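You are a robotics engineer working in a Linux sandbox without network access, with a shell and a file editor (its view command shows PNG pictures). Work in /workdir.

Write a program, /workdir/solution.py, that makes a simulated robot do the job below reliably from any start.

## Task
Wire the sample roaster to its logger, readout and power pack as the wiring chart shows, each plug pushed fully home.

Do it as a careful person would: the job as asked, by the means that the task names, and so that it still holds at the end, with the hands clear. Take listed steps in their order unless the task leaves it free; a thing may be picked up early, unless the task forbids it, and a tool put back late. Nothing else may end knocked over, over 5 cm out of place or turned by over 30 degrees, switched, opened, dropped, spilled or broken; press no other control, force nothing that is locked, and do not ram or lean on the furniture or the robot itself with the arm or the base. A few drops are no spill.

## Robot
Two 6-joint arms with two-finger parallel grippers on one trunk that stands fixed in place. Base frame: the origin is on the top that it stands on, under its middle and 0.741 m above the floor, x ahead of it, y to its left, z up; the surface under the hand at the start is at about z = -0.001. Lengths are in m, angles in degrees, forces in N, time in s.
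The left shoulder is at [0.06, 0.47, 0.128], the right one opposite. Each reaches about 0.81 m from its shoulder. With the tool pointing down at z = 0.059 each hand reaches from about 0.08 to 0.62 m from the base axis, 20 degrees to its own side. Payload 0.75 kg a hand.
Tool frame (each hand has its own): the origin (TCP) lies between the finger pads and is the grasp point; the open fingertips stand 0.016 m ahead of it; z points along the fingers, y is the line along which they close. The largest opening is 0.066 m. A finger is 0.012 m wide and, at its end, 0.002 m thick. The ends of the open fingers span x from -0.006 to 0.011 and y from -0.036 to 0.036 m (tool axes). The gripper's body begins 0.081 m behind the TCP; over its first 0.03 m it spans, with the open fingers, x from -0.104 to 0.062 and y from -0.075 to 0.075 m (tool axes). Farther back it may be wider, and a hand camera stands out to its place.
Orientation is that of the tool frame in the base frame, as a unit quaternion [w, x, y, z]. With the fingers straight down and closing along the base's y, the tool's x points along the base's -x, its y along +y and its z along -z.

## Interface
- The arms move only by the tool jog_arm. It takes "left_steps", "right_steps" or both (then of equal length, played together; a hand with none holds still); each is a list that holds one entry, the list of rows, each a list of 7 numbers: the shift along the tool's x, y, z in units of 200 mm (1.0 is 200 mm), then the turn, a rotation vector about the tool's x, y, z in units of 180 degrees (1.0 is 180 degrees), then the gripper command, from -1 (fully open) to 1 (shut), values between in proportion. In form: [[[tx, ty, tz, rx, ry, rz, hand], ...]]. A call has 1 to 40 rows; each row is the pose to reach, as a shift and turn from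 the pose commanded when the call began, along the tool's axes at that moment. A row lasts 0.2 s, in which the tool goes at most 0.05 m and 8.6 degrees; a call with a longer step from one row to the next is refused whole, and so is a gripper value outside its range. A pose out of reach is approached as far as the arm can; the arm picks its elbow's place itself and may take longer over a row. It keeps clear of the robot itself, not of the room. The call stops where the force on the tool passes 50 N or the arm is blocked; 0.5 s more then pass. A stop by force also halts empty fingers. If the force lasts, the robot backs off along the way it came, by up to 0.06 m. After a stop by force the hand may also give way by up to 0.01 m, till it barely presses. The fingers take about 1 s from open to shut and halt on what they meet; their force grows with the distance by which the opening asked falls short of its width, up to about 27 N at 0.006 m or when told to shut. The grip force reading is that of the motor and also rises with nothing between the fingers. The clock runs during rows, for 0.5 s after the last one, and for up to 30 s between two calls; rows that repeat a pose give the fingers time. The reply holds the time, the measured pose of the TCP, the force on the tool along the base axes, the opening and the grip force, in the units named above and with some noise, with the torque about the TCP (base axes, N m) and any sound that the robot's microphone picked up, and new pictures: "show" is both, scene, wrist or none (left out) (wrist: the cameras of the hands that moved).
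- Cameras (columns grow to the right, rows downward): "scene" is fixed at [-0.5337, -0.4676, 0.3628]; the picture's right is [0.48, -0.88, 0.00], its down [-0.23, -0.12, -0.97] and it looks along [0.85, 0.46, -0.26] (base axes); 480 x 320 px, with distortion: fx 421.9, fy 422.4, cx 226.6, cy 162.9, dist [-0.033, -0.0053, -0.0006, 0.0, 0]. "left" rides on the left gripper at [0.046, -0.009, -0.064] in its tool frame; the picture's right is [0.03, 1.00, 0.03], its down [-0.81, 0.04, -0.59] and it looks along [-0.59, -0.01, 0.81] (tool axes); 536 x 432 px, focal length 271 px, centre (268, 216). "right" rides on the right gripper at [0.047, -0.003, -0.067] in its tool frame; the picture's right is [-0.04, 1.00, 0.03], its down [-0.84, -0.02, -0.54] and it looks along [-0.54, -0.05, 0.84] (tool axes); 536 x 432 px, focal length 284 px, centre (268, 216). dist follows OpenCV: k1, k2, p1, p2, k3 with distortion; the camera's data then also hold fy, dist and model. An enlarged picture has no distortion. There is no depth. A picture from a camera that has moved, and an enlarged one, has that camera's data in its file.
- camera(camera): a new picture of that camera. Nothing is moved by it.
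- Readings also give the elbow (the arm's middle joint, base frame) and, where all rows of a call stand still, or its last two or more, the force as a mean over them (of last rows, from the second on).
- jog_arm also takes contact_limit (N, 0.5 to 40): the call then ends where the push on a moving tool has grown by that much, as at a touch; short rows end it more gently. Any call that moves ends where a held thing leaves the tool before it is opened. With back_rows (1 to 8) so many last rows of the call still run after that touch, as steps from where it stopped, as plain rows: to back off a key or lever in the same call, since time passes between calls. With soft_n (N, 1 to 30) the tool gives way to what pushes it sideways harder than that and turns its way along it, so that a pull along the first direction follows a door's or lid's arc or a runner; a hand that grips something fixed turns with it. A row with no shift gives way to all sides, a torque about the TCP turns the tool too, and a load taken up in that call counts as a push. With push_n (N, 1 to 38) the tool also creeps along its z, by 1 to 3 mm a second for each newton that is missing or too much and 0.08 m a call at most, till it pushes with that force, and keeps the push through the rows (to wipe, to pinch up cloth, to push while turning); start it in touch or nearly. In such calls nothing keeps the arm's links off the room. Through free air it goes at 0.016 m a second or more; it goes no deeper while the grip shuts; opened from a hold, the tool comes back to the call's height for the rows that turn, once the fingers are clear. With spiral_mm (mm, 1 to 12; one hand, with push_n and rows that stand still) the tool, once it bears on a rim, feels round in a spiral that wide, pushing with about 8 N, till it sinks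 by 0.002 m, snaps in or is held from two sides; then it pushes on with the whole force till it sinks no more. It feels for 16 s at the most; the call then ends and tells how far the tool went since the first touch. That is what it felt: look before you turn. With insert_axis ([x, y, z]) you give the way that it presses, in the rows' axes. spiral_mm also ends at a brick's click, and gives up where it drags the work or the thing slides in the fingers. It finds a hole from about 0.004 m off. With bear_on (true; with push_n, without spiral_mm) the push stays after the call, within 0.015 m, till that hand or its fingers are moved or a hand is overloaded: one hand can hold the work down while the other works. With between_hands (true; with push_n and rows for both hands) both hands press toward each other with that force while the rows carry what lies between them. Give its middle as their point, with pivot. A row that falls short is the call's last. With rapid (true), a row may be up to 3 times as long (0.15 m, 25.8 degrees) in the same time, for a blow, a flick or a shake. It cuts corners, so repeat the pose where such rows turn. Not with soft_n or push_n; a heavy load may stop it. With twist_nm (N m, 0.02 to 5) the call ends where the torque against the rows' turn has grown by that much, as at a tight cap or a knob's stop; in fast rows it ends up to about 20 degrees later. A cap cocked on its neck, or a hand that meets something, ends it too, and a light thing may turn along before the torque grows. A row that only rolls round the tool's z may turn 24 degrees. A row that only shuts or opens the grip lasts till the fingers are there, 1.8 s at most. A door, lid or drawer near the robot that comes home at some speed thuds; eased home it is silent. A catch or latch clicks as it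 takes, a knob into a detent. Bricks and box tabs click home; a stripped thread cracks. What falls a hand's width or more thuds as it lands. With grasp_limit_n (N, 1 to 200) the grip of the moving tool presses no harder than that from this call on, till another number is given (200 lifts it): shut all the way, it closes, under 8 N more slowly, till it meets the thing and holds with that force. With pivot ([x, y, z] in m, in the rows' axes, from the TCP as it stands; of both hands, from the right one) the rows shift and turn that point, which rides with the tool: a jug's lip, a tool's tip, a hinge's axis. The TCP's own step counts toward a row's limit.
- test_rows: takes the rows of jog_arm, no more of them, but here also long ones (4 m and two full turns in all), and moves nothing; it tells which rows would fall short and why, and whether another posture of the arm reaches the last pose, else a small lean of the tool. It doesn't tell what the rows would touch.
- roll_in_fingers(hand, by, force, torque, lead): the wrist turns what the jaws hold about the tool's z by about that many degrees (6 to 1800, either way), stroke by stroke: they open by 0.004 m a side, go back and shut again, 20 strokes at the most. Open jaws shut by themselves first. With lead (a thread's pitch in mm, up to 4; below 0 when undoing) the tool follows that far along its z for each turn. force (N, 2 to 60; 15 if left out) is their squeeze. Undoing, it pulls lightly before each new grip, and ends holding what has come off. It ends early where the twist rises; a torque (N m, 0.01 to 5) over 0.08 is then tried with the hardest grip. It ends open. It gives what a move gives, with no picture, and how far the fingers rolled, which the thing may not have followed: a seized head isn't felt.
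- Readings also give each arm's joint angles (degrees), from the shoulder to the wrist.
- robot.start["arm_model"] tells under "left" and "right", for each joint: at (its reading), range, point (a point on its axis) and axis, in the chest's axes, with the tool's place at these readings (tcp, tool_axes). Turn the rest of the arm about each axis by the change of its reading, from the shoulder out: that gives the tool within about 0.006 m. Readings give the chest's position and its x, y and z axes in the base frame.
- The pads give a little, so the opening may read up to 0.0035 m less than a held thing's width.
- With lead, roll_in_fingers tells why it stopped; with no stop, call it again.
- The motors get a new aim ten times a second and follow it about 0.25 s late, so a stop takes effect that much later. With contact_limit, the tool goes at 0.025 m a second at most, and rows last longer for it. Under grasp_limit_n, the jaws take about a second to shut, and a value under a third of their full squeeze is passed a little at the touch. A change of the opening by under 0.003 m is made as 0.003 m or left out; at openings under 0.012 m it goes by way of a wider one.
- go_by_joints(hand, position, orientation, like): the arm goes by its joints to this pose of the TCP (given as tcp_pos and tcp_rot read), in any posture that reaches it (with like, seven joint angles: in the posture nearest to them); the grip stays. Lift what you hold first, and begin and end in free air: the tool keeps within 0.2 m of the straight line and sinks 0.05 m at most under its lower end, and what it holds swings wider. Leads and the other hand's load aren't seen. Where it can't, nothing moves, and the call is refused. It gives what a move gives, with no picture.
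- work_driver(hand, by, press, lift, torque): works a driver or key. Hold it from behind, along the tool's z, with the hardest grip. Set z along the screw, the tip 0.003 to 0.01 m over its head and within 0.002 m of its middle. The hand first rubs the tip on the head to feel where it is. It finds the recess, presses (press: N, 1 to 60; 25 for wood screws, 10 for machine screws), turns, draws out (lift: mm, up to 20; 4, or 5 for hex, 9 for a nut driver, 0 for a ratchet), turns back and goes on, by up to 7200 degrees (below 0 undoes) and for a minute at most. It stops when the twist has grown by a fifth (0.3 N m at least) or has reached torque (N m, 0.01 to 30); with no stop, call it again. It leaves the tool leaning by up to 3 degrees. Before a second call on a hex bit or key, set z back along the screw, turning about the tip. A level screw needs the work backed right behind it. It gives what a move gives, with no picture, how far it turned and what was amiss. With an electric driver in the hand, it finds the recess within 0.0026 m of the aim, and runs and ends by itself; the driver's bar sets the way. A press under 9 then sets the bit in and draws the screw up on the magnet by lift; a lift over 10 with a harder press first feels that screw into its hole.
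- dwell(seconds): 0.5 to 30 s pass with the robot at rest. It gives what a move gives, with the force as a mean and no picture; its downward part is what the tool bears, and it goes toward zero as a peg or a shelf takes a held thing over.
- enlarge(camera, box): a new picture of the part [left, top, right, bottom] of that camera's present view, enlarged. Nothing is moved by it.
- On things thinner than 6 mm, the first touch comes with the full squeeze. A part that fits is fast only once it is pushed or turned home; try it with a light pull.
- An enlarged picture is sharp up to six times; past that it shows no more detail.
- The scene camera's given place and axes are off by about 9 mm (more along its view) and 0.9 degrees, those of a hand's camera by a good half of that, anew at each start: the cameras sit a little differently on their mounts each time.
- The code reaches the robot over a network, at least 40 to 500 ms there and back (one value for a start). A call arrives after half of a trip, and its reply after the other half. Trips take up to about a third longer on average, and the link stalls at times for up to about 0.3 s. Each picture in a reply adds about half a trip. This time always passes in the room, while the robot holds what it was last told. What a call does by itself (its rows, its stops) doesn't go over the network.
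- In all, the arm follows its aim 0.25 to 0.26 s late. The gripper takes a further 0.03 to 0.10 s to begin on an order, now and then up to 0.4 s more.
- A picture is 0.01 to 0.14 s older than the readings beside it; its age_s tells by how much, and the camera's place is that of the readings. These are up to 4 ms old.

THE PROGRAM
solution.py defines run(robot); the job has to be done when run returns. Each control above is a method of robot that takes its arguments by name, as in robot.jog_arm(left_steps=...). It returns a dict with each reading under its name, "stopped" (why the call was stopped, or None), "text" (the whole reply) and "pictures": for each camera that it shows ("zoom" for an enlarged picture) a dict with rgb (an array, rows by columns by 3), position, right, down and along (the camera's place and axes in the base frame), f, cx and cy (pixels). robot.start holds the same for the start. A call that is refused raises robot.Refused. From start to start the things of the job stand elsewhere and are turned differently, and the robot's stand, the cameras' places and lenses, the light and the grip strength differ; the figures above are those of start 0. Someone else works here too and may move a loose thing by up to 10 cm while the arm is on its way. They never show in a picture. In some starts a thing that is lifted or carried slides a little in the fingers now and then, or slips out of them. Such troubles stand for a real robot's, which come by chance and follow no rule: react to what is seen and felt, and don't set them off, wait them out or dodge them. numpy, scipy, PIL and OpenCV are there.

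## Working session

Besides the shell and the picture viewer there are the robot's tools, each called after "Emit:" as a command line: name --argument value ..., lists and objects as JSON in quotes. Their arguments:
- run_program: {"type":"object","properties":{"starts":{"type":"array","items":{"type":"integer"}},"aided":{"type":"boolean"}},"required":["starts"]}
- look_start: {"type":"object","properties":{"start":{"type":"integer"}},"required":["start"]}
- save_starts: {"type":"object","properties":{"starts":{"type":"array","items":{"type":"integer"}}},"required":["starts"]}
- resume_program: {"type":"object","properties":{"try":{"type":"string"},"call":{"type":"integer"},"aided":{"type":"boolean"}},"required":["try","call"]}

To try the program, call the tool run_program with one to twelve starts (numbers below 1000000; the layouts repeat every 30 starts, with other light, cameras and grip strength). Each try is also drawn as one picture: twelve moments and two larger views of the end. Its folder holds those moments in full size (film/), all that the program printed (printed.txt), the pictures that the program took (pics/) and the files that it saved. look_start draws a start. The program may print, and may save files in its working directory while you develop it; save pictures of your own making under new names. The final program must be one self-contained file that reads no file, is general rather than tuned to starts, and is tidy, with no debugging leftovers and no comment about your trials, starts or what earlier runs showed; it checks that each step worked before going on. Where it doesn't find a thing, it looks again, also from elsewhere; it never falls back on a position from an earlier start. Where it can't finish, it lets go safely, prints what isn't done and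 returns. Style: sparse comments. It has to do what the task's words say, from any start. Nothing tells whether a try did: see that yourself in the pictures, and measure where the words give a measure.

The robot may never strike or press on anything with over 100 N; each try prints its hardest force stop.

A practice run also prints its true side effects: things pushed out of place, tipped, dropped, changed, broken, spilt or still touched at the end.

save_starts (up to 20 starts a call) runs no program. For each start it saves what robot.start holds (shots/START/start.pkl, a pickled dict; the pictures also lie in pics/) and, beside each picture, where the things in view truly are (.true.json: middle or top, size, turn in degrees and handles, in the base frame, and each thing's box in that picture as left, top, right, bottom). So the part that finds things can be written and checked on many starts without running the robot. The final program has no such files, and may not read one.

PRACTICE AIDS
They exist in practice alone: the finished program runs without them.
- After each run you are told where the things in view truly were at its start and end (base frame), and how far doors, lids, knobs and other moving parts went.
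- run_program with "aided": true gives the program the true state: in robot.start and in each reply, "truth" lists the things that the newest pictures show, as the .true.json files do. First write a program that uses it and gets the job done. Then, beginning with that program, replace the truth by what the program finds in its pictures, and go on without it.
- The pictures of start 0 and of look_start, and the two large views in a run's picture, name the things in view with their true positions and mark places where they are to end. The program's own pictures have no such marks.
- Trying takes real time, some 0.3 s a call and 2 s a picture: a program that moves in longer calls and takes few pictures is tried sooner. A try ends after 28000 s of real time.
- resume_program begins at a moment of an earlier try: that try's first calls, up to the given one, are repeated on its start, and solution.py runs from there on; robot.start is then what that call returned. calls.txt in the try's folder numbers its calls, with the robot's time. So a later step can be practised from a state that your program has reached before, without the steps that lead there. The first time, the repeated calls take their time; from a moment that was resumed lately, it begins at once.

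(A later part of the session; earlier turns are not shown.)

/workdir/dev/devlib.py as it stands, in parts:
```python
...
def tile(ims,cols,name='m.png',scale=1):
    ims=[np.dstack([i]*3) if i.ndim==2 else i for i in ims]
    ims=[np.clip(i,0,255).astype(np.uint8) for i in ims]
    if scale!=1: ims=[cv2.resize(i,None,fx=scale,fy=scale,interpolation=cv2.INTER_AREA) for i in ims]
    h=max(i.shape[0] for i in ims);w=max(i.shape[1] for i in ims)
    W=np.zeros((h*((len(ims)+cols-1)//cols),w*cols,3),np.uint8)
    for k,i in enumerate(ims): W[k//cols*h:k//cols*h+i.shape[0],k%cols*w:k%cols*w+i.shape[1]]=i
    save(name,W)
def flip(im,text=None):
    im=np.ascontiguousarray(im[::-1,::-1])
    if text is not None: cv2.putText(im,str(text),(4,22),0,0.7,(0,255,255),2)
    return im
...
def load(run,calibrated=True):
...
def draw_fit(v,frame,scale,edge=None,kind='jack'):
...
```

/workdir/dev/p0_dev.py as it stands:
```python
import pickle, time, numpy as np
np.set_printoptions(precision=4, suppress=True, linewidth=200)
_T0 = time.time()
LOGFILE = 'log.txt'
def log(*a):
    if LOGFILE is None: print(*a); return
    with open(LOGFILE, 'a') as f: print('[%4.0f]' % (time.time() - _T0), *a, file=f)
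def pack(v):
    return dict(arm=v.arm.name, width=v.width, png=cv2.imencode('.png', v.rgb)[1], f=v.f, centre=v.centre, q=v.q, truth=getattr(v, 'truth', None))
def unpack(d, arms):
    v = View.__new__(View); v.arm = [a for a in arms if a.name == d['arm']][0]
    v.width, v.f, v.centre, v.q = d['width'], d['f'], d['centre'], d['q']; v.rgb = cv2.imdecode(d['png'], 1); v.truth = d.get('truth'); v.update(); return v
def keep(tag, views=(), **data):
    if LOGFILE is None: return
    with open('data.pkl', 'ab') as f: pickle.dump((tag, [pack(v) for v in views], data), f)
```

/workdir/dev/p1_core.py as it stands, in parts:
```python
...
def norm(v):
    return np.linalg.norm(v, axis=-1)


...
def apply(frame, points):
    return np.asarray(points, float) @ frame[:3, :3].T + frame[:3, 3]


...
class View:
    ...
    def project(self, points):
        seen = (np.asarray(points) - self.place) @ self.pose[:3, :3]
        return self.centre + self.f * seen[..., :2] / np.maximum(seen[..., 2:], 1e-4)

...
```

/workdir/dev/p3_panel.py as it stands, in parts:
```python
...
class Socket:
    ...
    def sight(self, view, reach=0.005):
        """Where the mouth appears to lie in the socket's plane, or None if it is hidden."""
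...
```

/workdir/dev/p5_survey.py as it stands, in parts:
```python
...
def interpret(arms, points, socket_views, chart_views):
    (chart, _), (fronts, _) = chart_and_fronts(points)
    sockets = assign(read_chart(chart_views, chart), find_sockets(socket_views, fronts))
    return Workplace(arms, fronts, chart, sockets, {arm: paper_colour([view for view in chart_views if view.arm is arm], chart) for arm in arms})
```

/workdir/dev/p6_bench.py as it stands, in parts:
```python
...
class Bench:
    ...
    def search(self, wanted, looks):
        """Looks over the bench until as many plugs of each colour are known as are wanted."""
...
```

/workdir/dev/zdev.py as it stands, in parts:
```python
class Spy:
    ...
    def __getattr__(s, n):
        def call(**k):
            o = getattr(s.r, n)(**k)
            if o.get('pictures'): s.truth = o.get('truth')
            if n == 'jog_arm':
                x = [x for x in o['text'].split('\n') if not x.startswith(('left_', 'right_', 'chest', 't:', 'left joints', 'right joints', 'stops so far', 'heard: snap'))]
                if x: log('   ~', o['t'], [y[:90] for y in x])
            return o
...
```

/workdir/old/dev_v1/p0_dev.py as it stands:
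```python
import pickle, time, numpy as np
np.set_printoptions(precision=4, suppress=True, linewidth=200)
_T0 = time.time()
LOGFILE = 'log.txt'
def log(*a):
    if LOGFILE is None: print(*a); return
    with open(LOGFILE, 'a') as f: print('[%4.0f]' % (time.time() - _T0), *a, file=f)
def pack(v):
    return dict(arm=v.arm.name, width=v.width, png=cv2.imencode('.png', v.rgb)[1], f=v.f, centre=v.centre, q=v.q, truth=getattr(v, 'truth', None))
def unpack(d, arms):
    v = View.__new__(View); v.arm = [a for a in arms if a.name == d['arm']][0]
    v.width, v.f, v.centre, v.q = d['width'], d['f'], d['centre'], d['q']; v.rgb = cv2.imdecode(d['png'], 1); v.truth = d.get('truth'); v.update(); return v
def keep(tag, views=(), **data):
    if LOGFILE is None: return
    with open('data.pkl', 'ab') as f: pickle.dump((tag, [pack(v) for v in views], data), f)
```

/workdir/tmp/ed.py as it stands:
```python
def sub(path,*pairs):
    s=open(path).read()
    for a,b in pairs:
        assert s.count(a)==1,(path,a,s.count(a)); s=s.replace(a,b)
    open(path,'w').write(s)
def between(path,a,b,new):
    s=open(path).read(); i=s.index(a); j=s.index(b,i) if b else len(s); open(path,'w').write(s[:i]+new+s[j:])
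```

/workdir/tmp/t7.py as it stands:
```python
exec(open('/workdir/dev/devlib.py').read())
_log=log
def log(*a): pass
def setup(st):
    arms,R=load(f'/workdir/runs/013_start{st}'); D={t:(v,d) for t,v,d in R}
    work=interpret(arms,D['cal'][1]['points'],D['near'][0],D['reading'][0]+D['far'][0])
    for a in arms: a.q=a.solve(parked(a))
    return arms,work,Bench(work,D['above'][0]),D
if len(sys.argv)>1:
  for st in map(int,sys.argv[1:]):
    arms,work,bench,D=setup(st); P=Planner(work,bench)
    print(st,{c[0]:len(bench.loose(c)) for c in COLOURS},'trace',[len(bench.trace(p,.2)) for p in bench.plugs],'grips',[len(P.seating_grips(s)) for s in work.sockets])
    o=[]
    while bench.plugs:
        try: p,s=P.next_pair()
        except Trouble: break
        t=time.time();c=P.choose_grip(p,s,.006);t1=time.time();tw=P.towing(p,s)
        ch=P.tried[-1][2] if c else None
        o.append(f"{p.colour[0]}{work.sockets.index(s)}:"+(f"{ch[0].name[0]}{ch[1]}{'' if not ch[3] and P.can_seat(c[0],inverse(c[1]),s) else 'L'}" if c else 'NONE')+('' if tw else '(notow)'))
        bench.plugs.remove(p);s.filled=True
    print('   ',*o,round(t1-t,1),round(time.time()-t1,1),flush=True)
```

```bash
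cd /workdir && cat > tmp/snap.py <<'E'
import glob,re,sys
for f in sorted(glob.glob(sys.argv[1]+'/log.txt')):
    out=[];cur=None
    for l in open(f):
        m=re.search(r'== next (\w+) (\d)',l)
        if m: cur=m.groups();n=0;arm='?';mx=0
        m=re.search(r'grip [\d.]+ (\w)\w+ (-?\d+)',l)
        if m: arm=m.group(1)+m.group(2)
        if 'advance' in l: n+=1
        m=re.search(r'press ([\d.]+) \[(.*)\] \*',l)
        if m:
            x,y,z=map(float,m.group(2).split());pin=13 if cur[0] in('red','yellow','green') else 9
            out.append((int(cur[1]),f"{cur[1]}{arm}:{x-pin*1.015:+.1f},{y:+.1f},{z:+.1f} n{n} F{float(m.group(1)):.0f}"))
    print(f[-11:-8],' | '.join(o for _,o in sorted(out)))
E
python3 tmp/snap.py 'runs/017*'
cat > tmp/t8.py <<'E'
import sys;a=sys.argv[1:];sys.argv=sys.argv[:1]
exec(open('/workdir/tmp/t7.py').read())
for st in a:
    arms,R=load(f'/workdir/runs/013_start{st}'); D={t:(v,d) for t,v,d in R}
    work=interpret(arms,D['cal'][1]['points'],D['near'][0],D['reading'][0]+D['far'][0])
    print(st,'x',(work.row[:,0]*1000).round(1),'z',((work.row[:,2]-np.median(work.row[:,2]))*1000).round(1))
    print('    n',[''.join(v.arm.name[0] for v in D['near'][0] if norm(v.place-s.place)<.3 and s.sight(v) is not None) for s in work.sockets])
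E
python3 tmp/t8.py 120 121 123 124 125 128
```

```text
120 0l30:+0.4,-0.1,-0.2 n1 F10 | 1l30:-0.6,-0.6,-0.3 n1 F10 | 2l30:+1.4,-0.4,-0.2 n1 F18 | 3r30:+0.3,+0.5,-0.7 n1 F18 | 4l30:+0.1,-0.4,-0.6 n1 F10 | 5r25:+0.8,+0.1,-0.7 n1 F18 | 6r30:+0.3,+0.1,-0.4 n1 F18 | 7r25:+0.6,-0.1,-0.5 n1 F18 | 8r30:-0.2,-0.2,+0.6 n1 F18
121 0l30:+0.2,+0.1,+0.4 n1 F10 | 1l30:+0.2,+0.3,+0.5 n1 F10 | 2l30:+0.1,+0.3,+0.4 n1 F18 | 3l30:+0.6,-0.3,-0.1 n1 F18 | 4l30:+0.4,+0.0,-0.2 n1 F18 | 5r30:+0.4,+0.2,+0.4 n1 F10 | 6r30:+1.0,+0.3,+0.1 n1 F10 | 7r30:+0.2,-0.1,-0.2 n1 F10 | 8r30:-0.0,+0.2,+0.0 n1 F10 | 9r30:+0.4,+0.3,-0.1 n1 F10
123 0l30:+3.1,+0.5,-0.3 n2 F18 | 1l30:+1.6,+0.3,-0.8 n1 F10 | 3l40:+2.9,+0.6,-1.2 n1 F18 | 4r30:+1.8,-0.2,-1.4 n2 F10 | 6r30:+2.4,+0.4,-0.0 n1 F18 | 7r25:+1.9,+0.1,-1.6 n1 F10 | 8r30:+3.4,+0.1,-1.3 n2 F18 | 9r30:+1.5,+0.2,-1.3 n2 F10
124 0l30:-1.1,+0.4,+0.2 n2 F10 | 1l30:-0.7,+0.3,+0.3 n1 F10 | 2l30:-1.1,+0.3,+0.3 n1 F10 | 3r30:+1.0,-0.1,-0.1 n1 F10 | 4r30:+0.1,-0.0,-0.1 n2 F10 | 6r30:+0.8,+0.0,-0.6 n2 F10 | 9r20:-0.2,+0.4,+1.4 n1 F10
125 0l30:-0.6,+0.1,+0.3 n1 F10 | 3r30:+0.6,+0.4,-0.2 n1 F18 | 7r30:+1.8,+0.4,-0.5 n1 F18 | 8r30:+1.2,+0.4,+0.2 n1 F18
128 0l30:+1.5,-0.2,-0.3 n1 F18 | 1l30:+1.3,+0.2,-0.7 n1 F10 | 2l30:+2.0,-0.0,-0.7 n2 F18 | 3r30:+0.2,+0.5,-0.3 n1 F18 | 4r30:+0.4,+0.0,-0.3 n1 F10 | 5r30:+0.3,+0.4,-0.1 n1 F10 | 6r30:+0.5,+0.1,-0.5 n1 F18 | 7r30:-2.9,+0.1,-0.0 n1 F10 | 8r30:+0.5,+0.0,-0.5 n1 F10 | 9r30:-0.9,+0.1,+0.7 n2 F18
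120 x [-0.2 -0.   0.3 -2.  -1.5 -1.5 -1.3 -0.9  0.   1. ] z [-0.6 -0.4 -0.3 -0.1 -0.1  0.1  0.2  0.2  0.5  0.8]
    n ['llllrr', 'llllrr', 'lllrrr', 'lrrrr', 'rrrr', 'rrrr', 'rrrrr', 'rrrrr', 'rrrr', 'rrr']
121 x [-0.1  0.  -0.1 -1.1 -0.9 -0.9 -1.3 -1.1 -0.1 -0.1] z [-0.2 -0.2  0.  -0.1 -0.   0.   0.3  0.2 -0.2  0.1]
    n ['lll', 'llll', 'llllr', 'llrrr', 'llrrrr', 'lrrrr', 'rrrrr', 'rrrr', 'rrrr', 'rrr']
123 x [-0.6  0.   0.5 -2.8 -2.6 -1.9 -1.5 -0.9  0.5  1.8] z [-0.1 -0.1 -0.  -0.1  0.  -0.1  0.   0.   0.1  0.2]
    n ['llllrr', 'lllllrr', 'llllrrr', 'llrrrr', 'lrrrr', 'rrrr', 'rrrrr', 'rrrrr', 'rrrrr', 'rrr']
124 x [-0.6 -0.3  0.3 -1.9 -1.6 -1.5 -1.2 -0.8  0.2  1.7] z [-1.4 -1.  -0.8 -0.4 -0.2  0.2  0.4  0.5  1.1  1.6]
    n ['llllrr', 'llllrr', 'lllrrr', 'lrrrr', 'rrrrr', 'rrrrr', 'rrrr', 'rrrrr', 'rrrr', 'rr']
125 x [-0.4 -0.2  0.2 -0.8 -1.1 -0.8 -0.6 -0.3  0.3  0.6] z [-1.5 -1.4 -1.3 -0.6 -0.   0.   0.2  0.2  0.5  1.2]
    n ['llllrr', 'llllrr', 'lllrrr', 'lrrrr', 'rrrr', 'rrrrr', 'rrrr', 'rrrr', 'rrrr', 'rr']
128 x [-0.6 -0.2  0.  -1.9 -1.6 -1.8 -1.5 -0.7 -0.2  1.1] z [ 0.9  0.8  0.6  0.1 -0.   0.  -0.1 -0.5 -0.6 -1.1]
    n ['llllr', 'llllrr', 'lllrrr', 'lrrrr', 'lrrrr', 'rrrr', 'rrrrr', 'rrrrr', 'rrrr', 'rrr']
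```

```bash
cd /workdir && cat > tmp/t9.py <<'E'
exec(open('/workdir/dev/devlib.py').read())
import re
for run in sorted(glob.glob(sys.argv[1])):
    arms,R=load(run)
    T=R[0][2]['start'].get('truth')
    sizes=[(t['name'][:3],t['size']) for t in T if 'plug' in t['name']] if isinstance(T,list) else T
    print(run[-3:],sizes[:10:3] if isinstance(T,list) else str(T)[:600])
    print('    ',[round(d['scale'],3) for t,v,d in R if t=='hover'][1:8:2], [round(float(l.split()[-1]),1) for l in open(run+'/log.txt') if 'shut' in l][:10])
E
python3 tmp/t9.py 'runs/017*'
```

```text
120 [('red', [0.016, 0.012, 0.051]), ('gre', [0.016, 0.012, 0.051]), ('blu', [0.016, 0.012, 0.047])]
     [np.float64(1.01), np.float64(1.014), np.float64(1.009), np.float64(1.01)] [15.0, 11.4, 15.0, 15.2, 15.0, 15.0, 15.0, 15.0, 15.4, 15.0]
121 [('red', [0.017, 0.013, 0.053]), ('yel', [0.017, 0.013, 0.053]), ('blu', [0.017, 0.013, 0.048]), ('whi', [0.017, 0.013, 0.048])]
     [np.float64(1.024), np.float64(1.029), np.float64(1.033), np.float64(1.029)] [15.3, 15.3, 15.3, 15.3, 15.3, 15.3, 15.3, 15.3, 15.3, 15.2]
123 [('red', [0.016, 0.012, 0.05]), ('gre', [0.016, 0.012, 0.05]), ('blu', [0.016, 0.012, 0.045])]
     [np.float64(1.007), np.float64(1.006), np.float64(1.004), np.float64(1.007)] [14.5, 14.5, 14.5, 14.5, 14.5, 14.5, 14.5, 14.5, 14.5, 14.5]
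124 [('red', [0.016, 0.012, 0.051]), ('gre', [0.016, 0.012, 0.051]), ('whi', [0.016, 0.012, 0.047])]
     [np.float64(1.001), np.float64(0.994), np.float64(0.996), np.float64(0.995)] [14.8, 14.8, 14.9, 14.9, 14.9, 14.9, 14.9, 15.1, 14.9]
125 [('red', [0.017, 0.013, 0.053]), ('yel', [0.017, 0.013, 0.053]), ('blu', [0.017, 0.013, 0.048]), ('whi', [0.017, 0.013, 0.049])]
     [np.float64(1.039), np.float64(1.055), np.float64(1.022), np.float64(1.039)] [15.1, 15.0, 15.1, 15.1, 15.1]
128 [('red', [0.016, 0.012, 0.052]), ('yel', [0.016, 0.012, 0.052]), ('blu', [0.016, 0.012, 0.047]), ('whi', [0.016, 0.012, 0.047])]
     [np.float64(1.016), np.float64(1.011), np.float64(1.021), np.float64(1.015)] [14.9, 14.9, 14.9, 14.9, 14.9, 14.9, 14.9, 14.9, 14.9, 14.9]
```

```bash
cd /workdir && cat > tmp/t8.py <<'E'
import sys;a=sys.argv[1:];sys.argv=sys.argv[:1]
exec(open('/workdir/tmp/t7.py').read())
for st in a:
    arms,R=load(f'/workdir/runs/013_start{st}'); D={t:(v,d) for t,v,d in R}
    work=interpret(arms,D['cal'][1]['points'],D['near'][0],D['reading'][0]+D['far'][0])
    T={}
    for t,vs,d in R:
        for v in vs:
            for x in v.truth or []: T[x['name']]=x['size']
    y=work.row[:,1]*1000
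    print(st,'roaster %.3f logger %.3f all %.3f'%((y[0]-y[2])/105,(y[3]-y[7])/168,(y[0]-y[9])/647),T.get('wiring chart'),T.get('red plug'),T.get('blue plug'),T.get('white plug'))
print(T)
E
python3 tmp/t8.py 120 121 122 123 124 125 126 127 128 129 130
```

```text
Traceback (most recent call last):
  File "/workdir/tmp/t8.py", line 9, in <module>
    for x in v.truth or []: T[x['name']]=x['size']
                                         ~^^^^^^^^
KeyError: 'size'
```

```bash
cd /workdir && sed -i "s/x\['size'\]/x.get('size')/" tmp/t8.py && python3 tmp/t8.py 120 121 122 123 124 125 126 127 128 129 130
```

```text
120 roaster 0.997 logger 0.996 all 1.000 [0.429, 0.187, 0.333] [0.016, 0.012, 0.051] [0.016, 0.012, 0.047] [0.016, 0.012, 0.047]
121 roaster 1.024 logger 1.024 all 1.003 [0.406, 0.177, 0.315] [0.017, 0.013, 0.053] [0.017, 0.013, 0.048] [0.017, 0.013, 0.048]
122 roaster 1.025 logger 1.023 all 1.002 [0.423, 0.184, 0.328] [0.017, 0.013, 0.053] [0.017, 0.013, 0.048] [0.017, 0.013, 0.048]
123 roaster 0.971 logger 0.972 all 0.999 [0.406, 0.177, 0.315] [0.016, 0.012, 0.05] [0.016, 0.012, 0.045] [0.016, 0.012, 0.046]
124 roaster 0.992 logger 0.992 all 1.001 [0.438, 0.19, 0.339] [0.016, 0.012, 0.051] [0.016, 0.012, 0.046] [0.016, 0.012, 0.047]
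125 roaster 1.035 logger 1.032 all 1.004 [0.389, 0.169, 0.301] [0.017, 0.013, 0.053] [0.017, 0.013, 0.048] [0.017, 0.013, 0.049]
126 roaster 0.981 logger 0.978 all 1.000 [0.409, 0.178, 0.316] [0.016, 0.012, 0.05] [0.016, 0.012, 0.046] [0.016, 0.012, 0.046]
127 roaster 1.033 logger 1.032 all 1.003 [0.429, 0.187, 0.332] [0.017, 0.013, 0.053] [0.017, 0.013, 0.048] [0.017, 0.013, 0.049]
128 roaster 1.004 logger 1.005 all 1.002 None [0.016, 0.012, 0.052] [0.016, 0.012, 0.047] [0.016, 0.012, 0.047]
129 roaster 1.005 logger 1.004 all 1.001 [0.429, 0.187, 0.333] [0.016, 0.012, 0.052] [0.016, 0.012, 0.047] [0.016, 0.012, 0.047]
130 roaster 1.003 logger 1.001 all 1.001 [0.392, 0.171, 0.304] [0.016, 0.012, 0.052] [0.016, 0.012, 0.047] [0.016, 0.012, 0.047]
{'red lead': None, 'red plug': [0.016, 0.012, 0.052], 'yellow lead': None, 'yellow plug': [0.016, 0.012, 0.052], 'green lead': None, 'green plug': [0.016, 0.012, 0.052], 'blue lead': None, 'blue plug': [0.016, 0.012, 0.047], 'white lead': None, 'white plug': [0.016, 0.012, 0.047], 'tube cap': [0.034, 0.034, 0.016], 'wiring chart': [0.392, 0.171, 0.304]}
```

```bash
cd /workdir && cat > tmp/idx.py <<'E'
exec(open('/workdir/dev/devlib.py').read())
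arms,R=load(sys.argv[1]); print(' '.join(f'{k}{t[:2]}' for k,(t,v,d) in enumerate(R)))
E
cat > tmp/pick.py <<'E'
exec(open('/workdir/dev/devlib.py').read())
# python3 tmp/pick.py RUN k k k-k ...
arms,R=load(sys.argv[1]); ks=[]
for a in sys.argv[2:]:
    a=list(map(int,a.split('-'))); ks+=range(a[0],a[-1]+1)
out=[]
for k in ks:
    t,vs,d=R[k]
    for v in vs:
        im=v.rgb.copy()
        if 'plug' in d:
            try: im=draw_fit(v,d['plug'],d['scale'])
            except Exception: pass
        for c,f in d.get('plugs',[]):
            p=v.project(apply(f,[[0,0,0],[.025,0,0]])).astype(int)
            if np.abs(p).max()<3000: cv2.arrowedLine(im,tuple(p[0]),tuple(p[1]),(255,0,255),1)
        out.append(flip(im if len(ks)<=6 else cv2.resize(im,(400,322),interpolation=cv2.INTER_AREA),f'{k} {t}'))
tile(out,3 if len(ks)<=6 else 4)
E
python3 - <<'E'
exec(open('/workdir/tmp/ed.py').read())
sub('/workdir/dev/p0_dev.py',("print('[%4.0f]' % (time.time() - _T0), *a, file=f)","print('[%3d]' % _KEPT[0], *a, file=f)"),("_T0 = time.time()","_KEPT = [0]"),("    with open('data.pkl', 'ab')","    _KEPT[0] += 1\n    with open('data.pkl', 'ab')"))
sub('/workdir/dev/zdev.py',("[y[:90] for y in x]","[y.replace('approached as far as the arm can','').replace('the commanded pose is now the measured','')[:130] for y in x]"))
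E
python3 tmp/idx.py 123
```

```text
0st 1ca 2to 3to 4to 5to 6to 7to 8to 9to 10to 11in 12ho 13ho 14to 15in 16ho 17to 18in 19ho 20ho 21he 22se 23to 24in 25ho 26ho 27he 28se 29to 30in 31ho 32ho 33he 34se 35to 36to 37in 38ho 39ho 40he 41he 42se 43se 44to 45to 46in 47to 48to 49in 50ho 51ho 52he 53se 54to 55in 56ho 57ho 58he 59he 60se 61to 62se 63to 64in 65ho 66ho 67he 68he 69se 70to 71se 72to 73in 74ho 75ho 76he 77se 78to 79in 80ho 81ho 82he 83se 84to 85in 86to 87to 88to 89in 90ho 91ho 92he 93se 94to 95in 96ho 97ho 98he 99se 100to 101to 102to
```

```bash
cd /workdir && python3 tmp/pick.py 123 15-16 40-43 58-60 67-68 100
```

```text
(no output)
```

View /workdir/tmp/m.png

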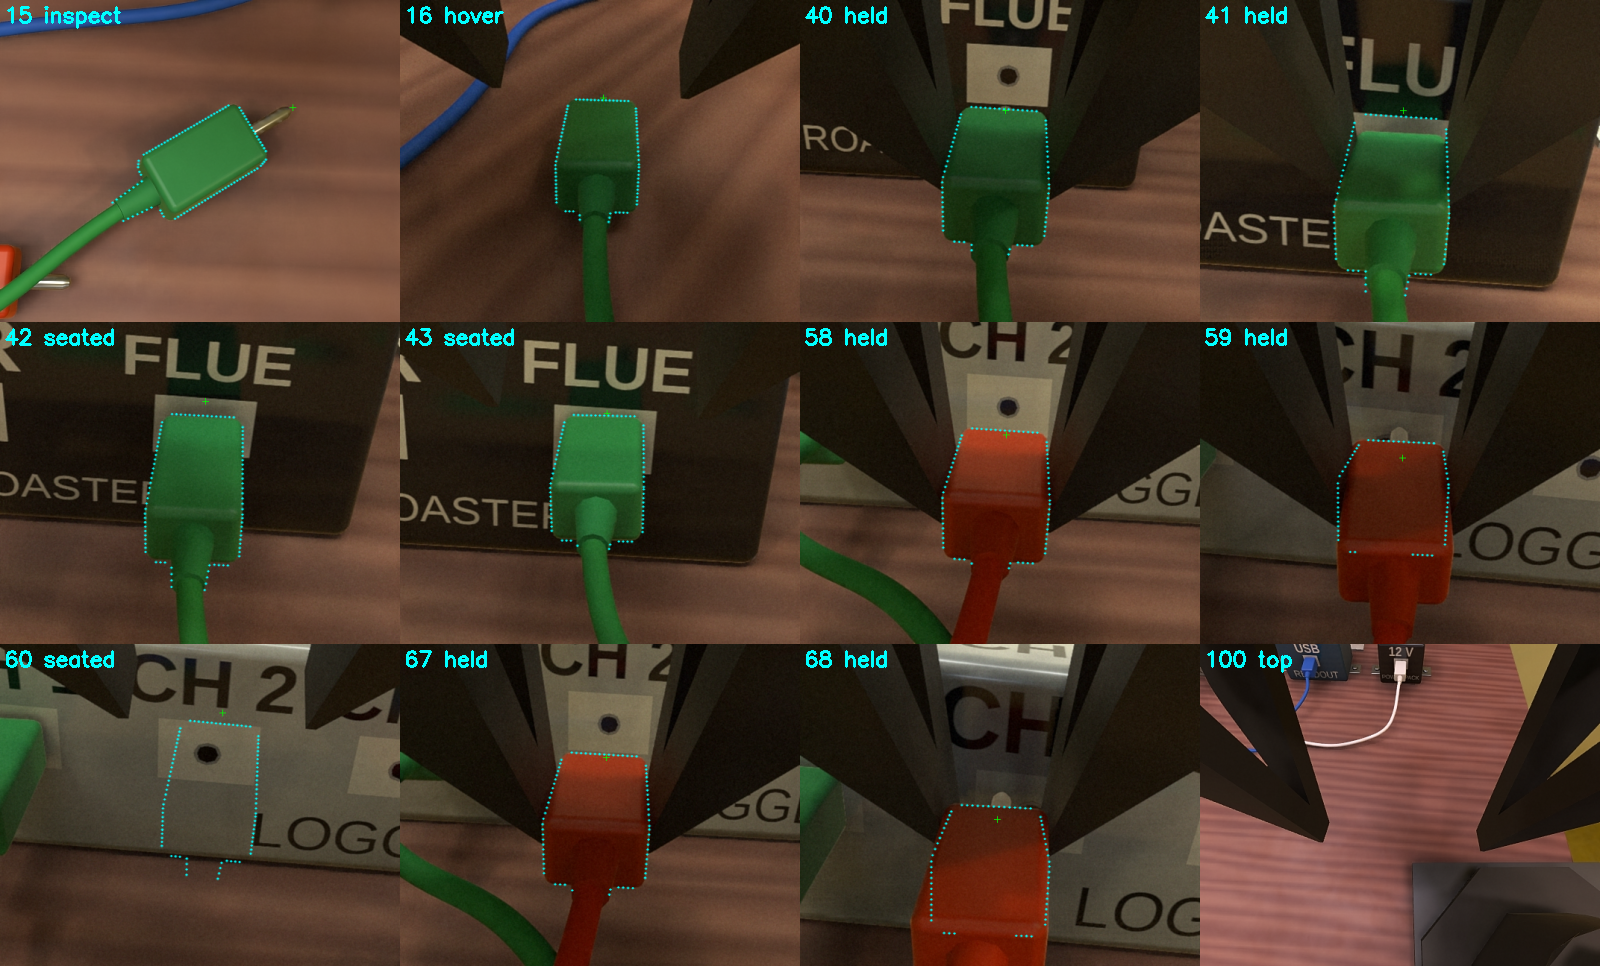

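```bash
cd /workdir && python3 tmp/idx.py 120; python3 tmp/idx.py 125;  python3 tmp/idx.py 124; python3 tmp/idx.py 128
```

```text
0st 1ca 2to 3to 4to 5to 6to 7to 8to 9to 10to 11in 12ho 13ho 14he 15se 16to 17in 18ho 19ho 20he 21to 22in 23ho 24ho 25he 26se 27to 28in 29ho 30ho 31he 32se 33to 34in 35to 36to 37in 38ho 39ho 40he 41se 42to 43in 44ho 45ho 46he 47se 48to 49to 50in 51ho 52ho 53he 54se 55to 56in 57ho 58ho 59he 60se 61to 62in 63ho 64ho 65to 66in 67ho 68ho 69he 70he 71se 72to 73se 74se 75to 76se 77se 78to 79to 80in 81ho 82ho 83to 84to 85to 86in 87to 88in 89to 90to 91in 92ho 93ho 94he 95se 96to 97in 98ho 99ho 100to 101to 102in 103ho 104ho 105to 106to 107in 108ho 109ho 110he 111se 112to 113se 114to 115se 116to 117se 118to 119se 120to 121se 122to 123se 124to 125se
0st 1ca 2to 3to 4to 5to 6to 7to 8to 9to 10to 11in 12ho 13ho 14he 15se 16to 17in 18ho 19ho 20he 21se 22to 23in 24ho 25to 26in 27ho 28ho 29he 30se 31to 32in 33ho 34ho 35he 36se 37to 38in 39to 40in 41ho 42ho 43to 44to 45to 46in 47ho 48to 49in 50ho 51ho 52to 53in 54ho
0st 1ca 2to 3to 4to 5to 6to 7to 8to 9to 10to 11to 12in 13ho 14ho 15he 16se 17to 18in 19ho 20ho 21he 22se 23to 24in 25to 26in 27to 28in 29to 30in 31to 32in 33ho 34ho 35he 36se 37to 38in 39ho 40ho 41he 42se 43to 44in 45ho 46ho 47he 48se 49to 50in 51ho 52ho 53he 54se 55to 56in 57to 58to 59in 60ho 61ho 62to 63to 64in 65ho 66ho 67he 68se 69to 70in 71to 72in 73to 74to 75in 76ho 77ho 78he 79he 80he 81se 82to 83se 84se 85to 86se 87se 88to 89se 90to 91in 92to 93to 94in 95to 96to 97in 98to 99to 100in 101to 102to 103in 104to 105in 106to 107in 108to 109in 110to 111in 112to 113se 114to 115se 116to 117se 118to 119se 120to 121se
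0st 1ca 2to 3to 4to 5to 6to 7to 8to 9to 10to 11in 12ho 13ho 14he 15se 16to 17in 18ho 19ho 20he 21se 22to 23in 24ho 25ho 26he 27se 28to 29in 30ho 31ho 32he 33se 34to 35in 36ho 37ho 38he 39to 40to 41to 42to 43to 44to 45in 46ho 47ho 48he 49se 50to 51to 52to 53to 54to 55in 56ho 57ho 58he 59se 60se 61to 62to 63to 64to 65to 66in 67ho 68ho 69he 70se 71to 72in 73ho 74ho 75to 76in 77ho 78ho 79he 80se 81to 82to 83to 84to 85in 86to 87to 88in 89ho 90ho 91he 92se 93to 94in 95ho 96ho 97to 98in 99ho 100ho 101he 102se 103to 104se 105to 106se 107to 108se 109to 110se 111to 112se 113to 114se 115to 116se
```

```bash
cd /workdir && python3 tmp/pick.py 120 69-71 73 77 125 79 83 84 85 87 34 && cp tmp/m.png tmp/m2.png && python3 tmp/pick.py 125 22-24 43 45-47 49-51 52 54
```

```text
(no output)
```

View /workdir/tmp/m2.png

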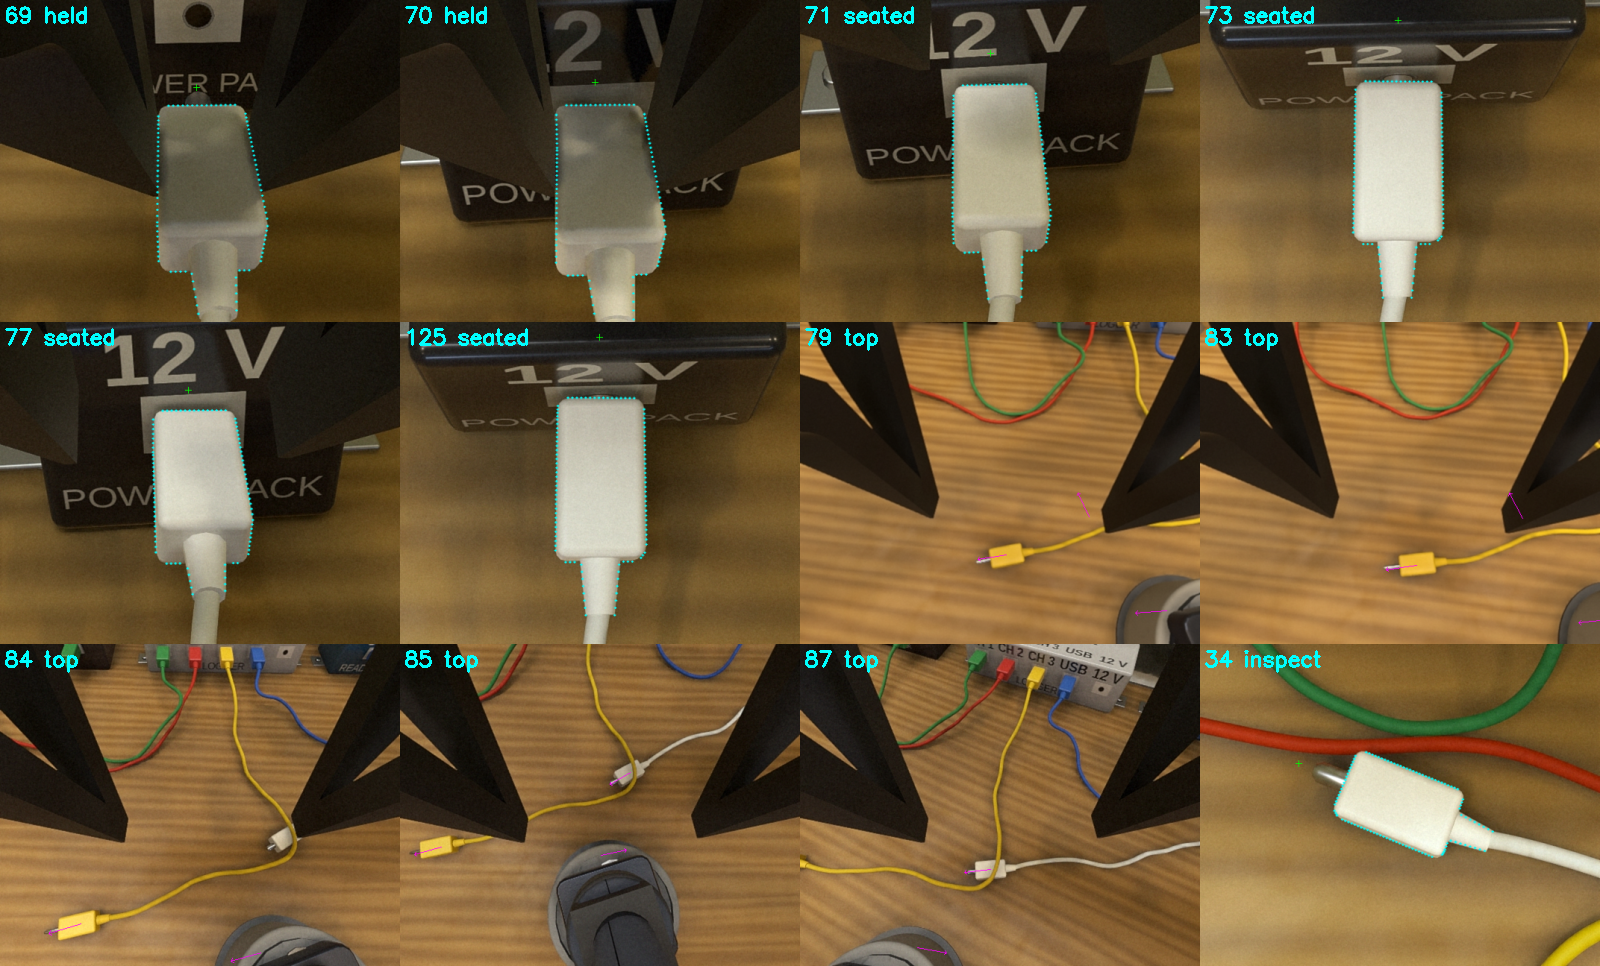

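View /workdir/tmp/m.png

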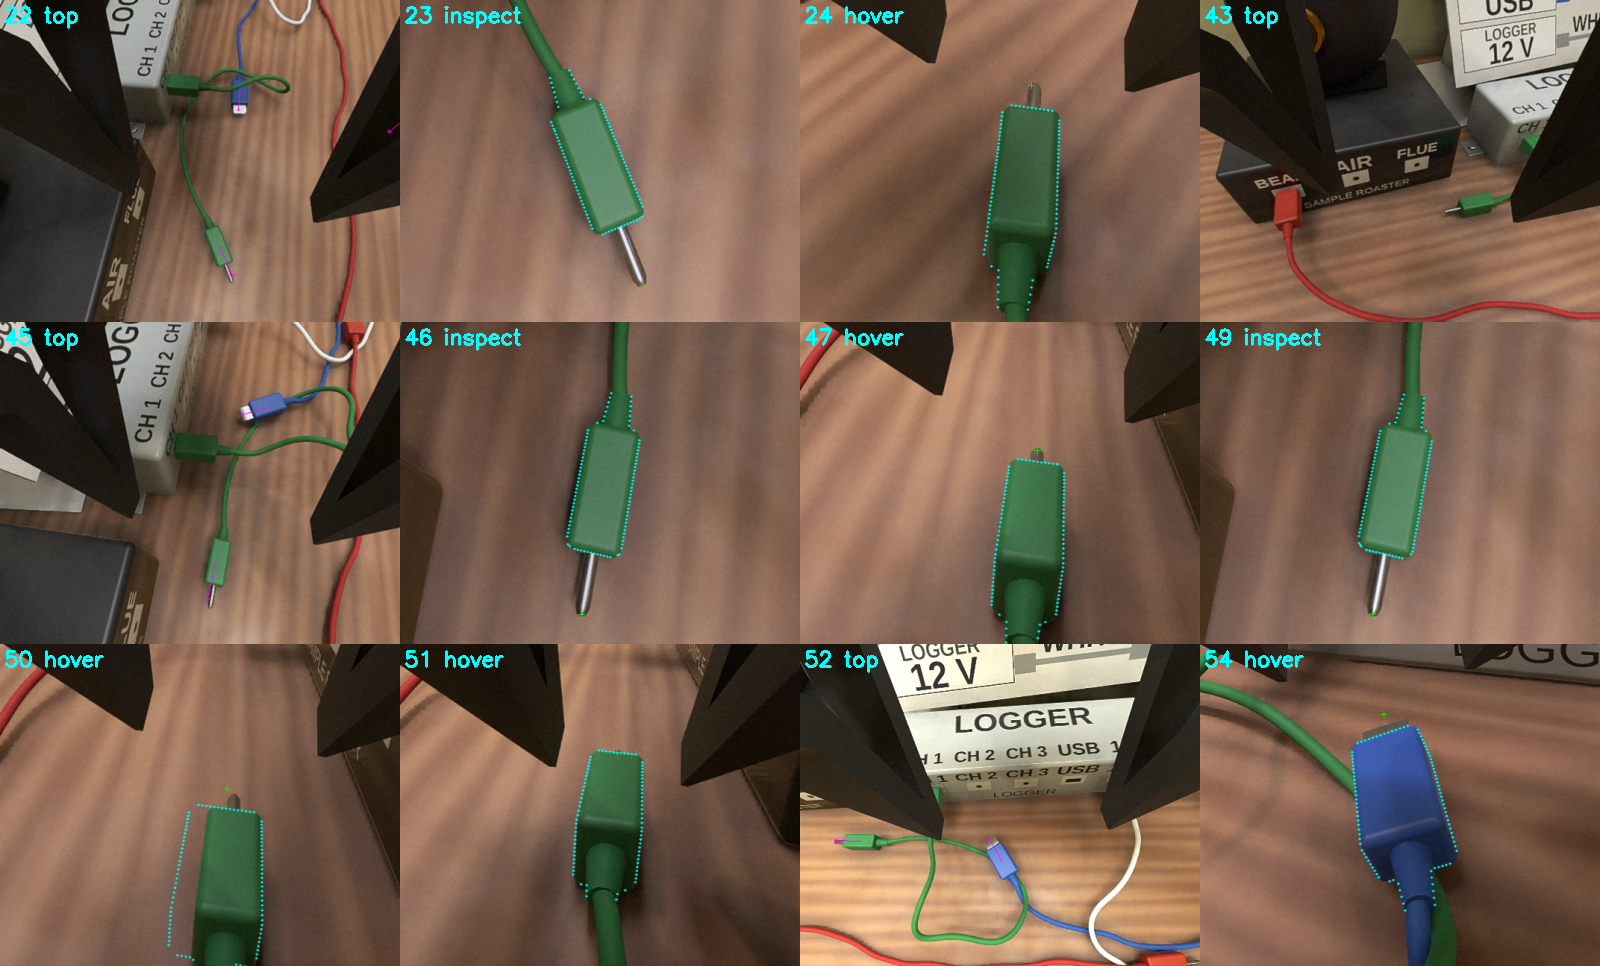

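```bash
cd /workdir && python3 tmp/pick.py 124 23 27 57 74 77-81 83 90 93 && sed -n '/532\] == next yellow 5/,/766\] /p' runs/017_start124/log.txt | cut -c1-120; grep -A4 "== next green 2" runs/017_start125/log.txt | cut -c1-100
```

```text
[ 532] == next yellow 5
[ 538] inspect yellow [ 0.1092 -0.1604  0.0002] -171 1.0 d -0.256
[ 539] grip 0.01 right 30 0 False
[ 544]   hover [1.4 0.7 0.7] [-0.  0.  1.] 0.996 0.99 z 7.4
[ 546]   hover [-0.1 -0.1 -0.3] [-0.01  0.    1.  ] 0.997 0.99 z 7.1
[ 547]   miss [ 0.1 -0.6 -0.2]
[ 549]   shut 14.9
[ 580]   held [ 1.  -0.3 18.7] [ 0.1 -3.5  0.8] 0.99
[ 580]   sight None
[ 591]     before [-4.2 -1.4 -0.3] for 0.1 -0.0 -0.0
[ 596]     advance [-0.2  0.5 -0.8] for 0.1 -0.0 -0.0
[ 600]     press 10 [2.5 0.5 0. ] 
[ 604]     press 10.0 [ 2.9  0.3 -0.2] 
[ 608]     press 17.5 [ 3.3  0.4 -0.1] 
[ 613]     before [-1.6 -0.2 -0.1] for 1.9 -0.1 -0.8
[ 618]     advance [ 0.9 -0.1 -1.1] for 1.9 -0.1 -0.8
[ 622]     press 10 [2.8 0.1 0.3] 
[ 626]     before [-1.3 -0.2 -1.5] for 2.3 -0.1 -1.1
[ 631]     advance [ 0.3  0.7 -1.3] for 2.3 -0.1 -1.1
[ 635]     press 10 [ 1.3  0.4 -0.3] 
[ 640]     before [-3.7  1.5 -0.5] for 2.1 -0.6 -1.1
[ 645]     advance [-2.5  1.8 -1.5] for 2.1 -0.6 -1.1
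[ 650]   held [ 0.9 -0.3 18.8] [ 0.  -0.4 -0.5] 1.0
[ 650]   sight None
[ 661]     before [-5.   0.6  0.6] for 0.1 0.0 -0.1
[ 666]     advance [-0.9  1.6  0.5] for 0.1 0.0 -0.1
[ 671]     press 10 [2.4 0.3 0.1] 
[ 675]     press 10.0 [ 8.6 -0.   0.4] 
[ 681]     press 10.0 [9.6 0.3 0. ] 
[ 686]     press 17.5 [10.1  0.5  0. ] 
[ 689]    ~ 554.4 ['stopped in row 5 (right hand): the arm was blocked (hand on something outside); the comman']
[ 690]     press 25.0 [10.3  0.3 -0.1] 
[ 693]    ~ 556.9 ['stopped in row 5 (right hand): the arm was blocked (hand on something outside); the comman']
[ 694]     press 32.5 [10.3  0.4 -0. ] 
[ 699]    ~ 559.6 ['stopped in row 6 (right hand): the arm was blocked (hand on something outside); the comman']
[ 701]     press 40.0 [10.5  0.4 -0.2] 
[ 702]   held [ 1.1 -0.4 18.4] [ 0.3 -0.8 -0.6] 0.85
[ 708]   gap yellow 2.9 0.84
[ 712]   gap yellow 2.7 0.92
[ 717]   down [-0.8  0.4 -0.2]
[ 721]   shove 4.8
[ 729]     shove 12 [-2.9  1.3  3.1] False
[ 738]     shove 20 [-2.6  1.1  2.9] False
[ 743]    ~ 586.4 ['stopped in row 6 (right hand): the arm was blocked; the commanded pose is now the measured']
[ 746]     shove 27 [-2.3  0.3  2.5] False
[ 752]    ~ 589.0 ['stopped in row 5 (right hand): the arm was blocked; the commanded pose is now the measured']
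[ 754]     shove 33 [-1.8  0.1  2.4] False
[ 759]    ~ 591.5 ['stopped in row 5 (right hand): the arm was blocked; the commanded pose is now the measured']
[ 761]     shove 39 [-2.1  0.1  2.6] False
[ 766]   gap yellow 2.8 0.79
[ 124] == next green 2
[ 131] inspect green [ 0.4015  0.1454 -0.0007] 108 0.95 d -0.067
[ 131] grip 1.18 left 15 0 False
[ 137]   hover [ 5.2  0.1 -0.8] [ 0.    1.   -0.07] 1.05 0.9 z 5.3
[ 137] !! trouble the green plug does not lie as it seemed to
--
[ 281] == next green 2
[ 286] !! trouble the green plug is no longer where it was
[ 286] search ['green'] [ 0.4392  0.0938 -0.0006]
[ 286] search ['green'] [ 0.3803  0.1049 -0.0006]
[ 288] == next green 2
[ 292] inspect green [0.4128 0.0798 0.0001] 75 0.97 d -0.043
[ 292] grip 0.01 left 30 0 False
[ 298]   hover [ 6.1 -1.7 -0.3] [ 0.  1. -0.] 1.039 1.0 z 6.6
[ 298] !! trouble the green plug does not lie as it seemed to
[ 299] == next green 2
[ 305] inspect green [0.4126 0.0799 0.0002] 75 0.93 d -0.043
[ 306] grip 0.49 left 30 0.003 False
[ 312]   hover [ 3.4 -3.9  3.7] [ 0.01 -0.   -1.  ] 1.04 0.56 z 10.7
[ 314]   hover [ 3.1  2.4 -4.5] [ 0.   -1.   -0.01] 1.039 0.98 z 6.2
```

View /workdir/tmp/m.png

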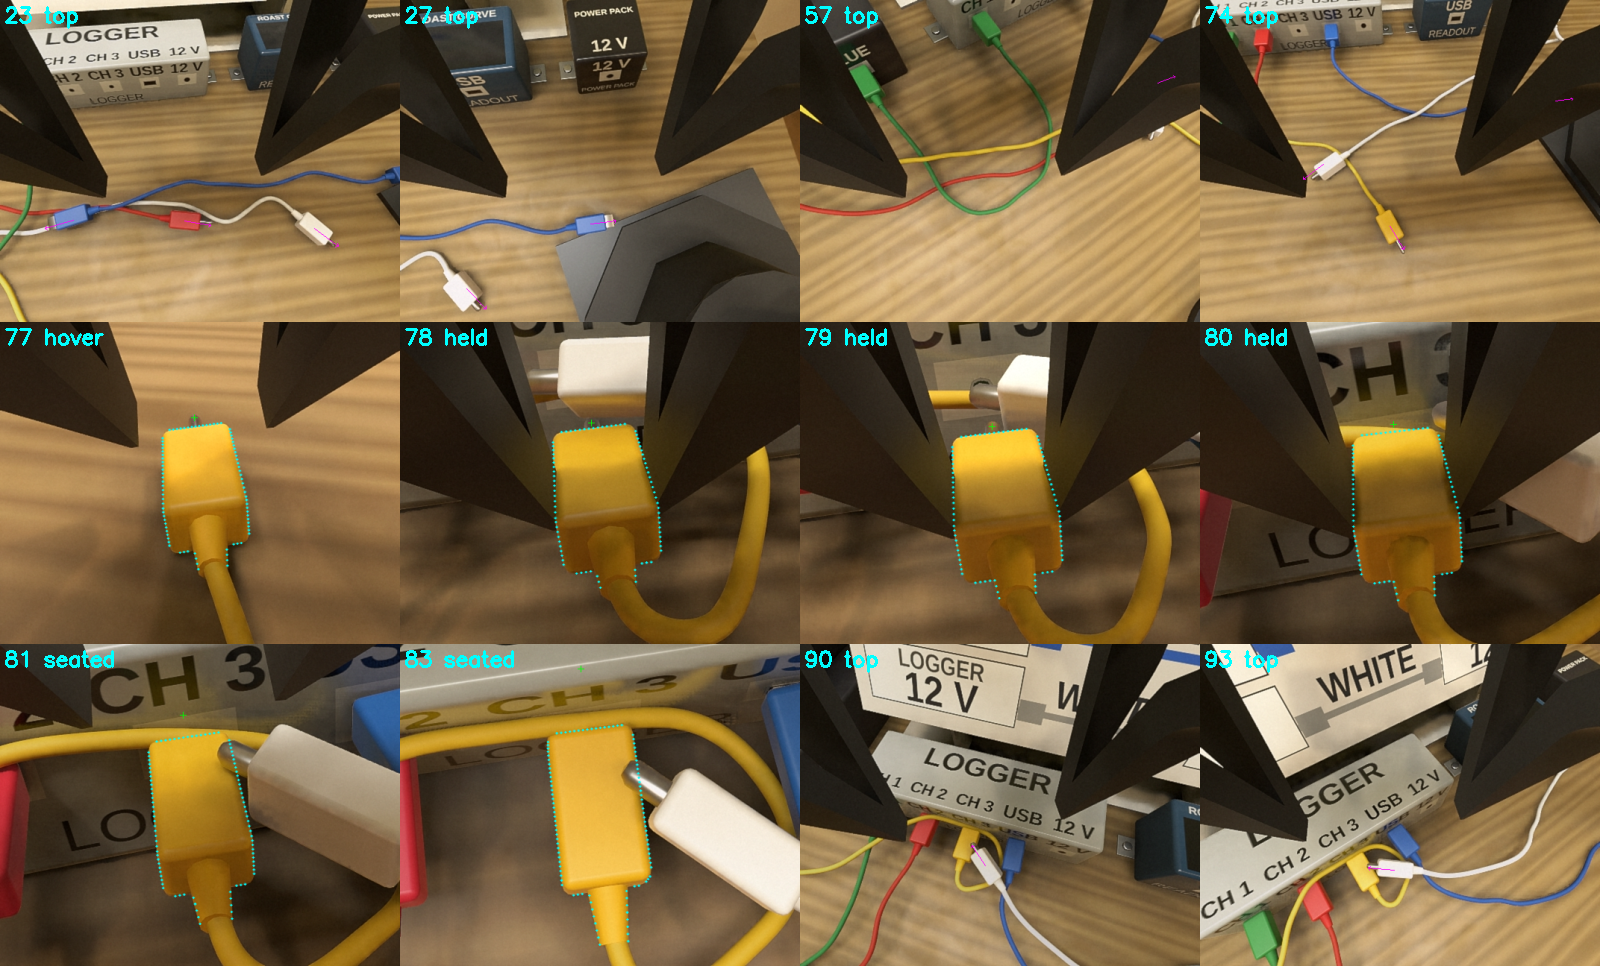

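```bash
cd /workdir && cat > tmp/seq.py <<'E'
import glob,re,sys
for f in sorted(glob.glob(sys.argv[1]+'/log.txt')):
    out={};cur=None
    for l in open(f):
        m=re.search(r'== next (\w+) (\d)',l)
        if m: cur=m.group(2)
        m=re.search(r'(press|shove) ([\d.]+) \[(.*)\] ?(\*|True)?',l)
        if m and cur in sys.argv[2]: out.setdefault(cur,[]).append(f"{'s' if m.group(1)=='shove' else ''}{float(m.group(2)):.0f}:{m.group(3).split()[0]}{'*' if m.group(4) else ''}")
        if 'passed its limit' in l and cur in sys.argv[2]: out.setdefault(cur,[]).append('!')
    for k in sorted(out): print(f[-11:-8],k,*out[k])
E
python3 tmp/seq.py 'runs/017*' 6789; python3 tmp/seq.py 'runs/017*12[08]' 0235
```

```text
120 6 10:4. 10:5.6 18:9.4*
120 7 10:2.7 18:7.5 18:9.7*
120 8 10:3.5 18:6.7 18:8.9*
120 9 10:1.5 18:1.6 10:3.8 10:4.2 18:5.2 25:5.3 32:7.9 ! 32:7.9 ! 40:8.4 s12:-4.4 s20:-4.4 s27:-4.3 ! s33:-3.9 ! s39:-2.6 s12:-3.4 s20:-3.*
121 6 10:6.8 10:10.1*
121 7 10:4.3 10:7.9 10:9.3*
121 8 10:4.9 10:9.1*
121 9 10:3.9 10:7.1 10:9.5*
123 6 10:6.1 10:7.9 18:10.5 18:11.5*
123 7 10:6.4 10:11.*
123 8 10:3.8 10:3. 18:2.9 10:7.1 10:10.6 10:11. 18:12.5*
123 9 10:3. 10:5.9 10:8.8 10:10.6*
124 6 10:1.7 18:1.2 10:5.8 10:9.9*
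124 9 10:4.9 10:8.9*
125 7 10:5. 10:6.2 18:10.9*
125 8 10:4.5 10:8. 10:8.1 18:10.3*
128 6 10:2.4 18:9.6*
128 7 10:6.2* s12:-1.1 s20:-1.1 s27:-0.8 s33:-0.8 s39:-0.9
128 8 10:4.5 10:9.6*
128 9 10:-0. 10:2.5 10:4. 18:8.2*
120 0 10:7.8 10:11.7 10:13.6*
120 2 10:7. 10:10.6 10:11.4 18:14.6*
120 3 10:7.8 10:8.9 18:13.5*
120 5 10:8.4 10:9.4 18:14.*
128 0 10:5. 10:9.5 10:10.4 18:14.7*
128 2 10:1.8 10:4.2 18:8.8 18:15.2*
128 3 10:6.5 10:7.8 18:13.4*
128 5 10:7.4 10:13.5*
```

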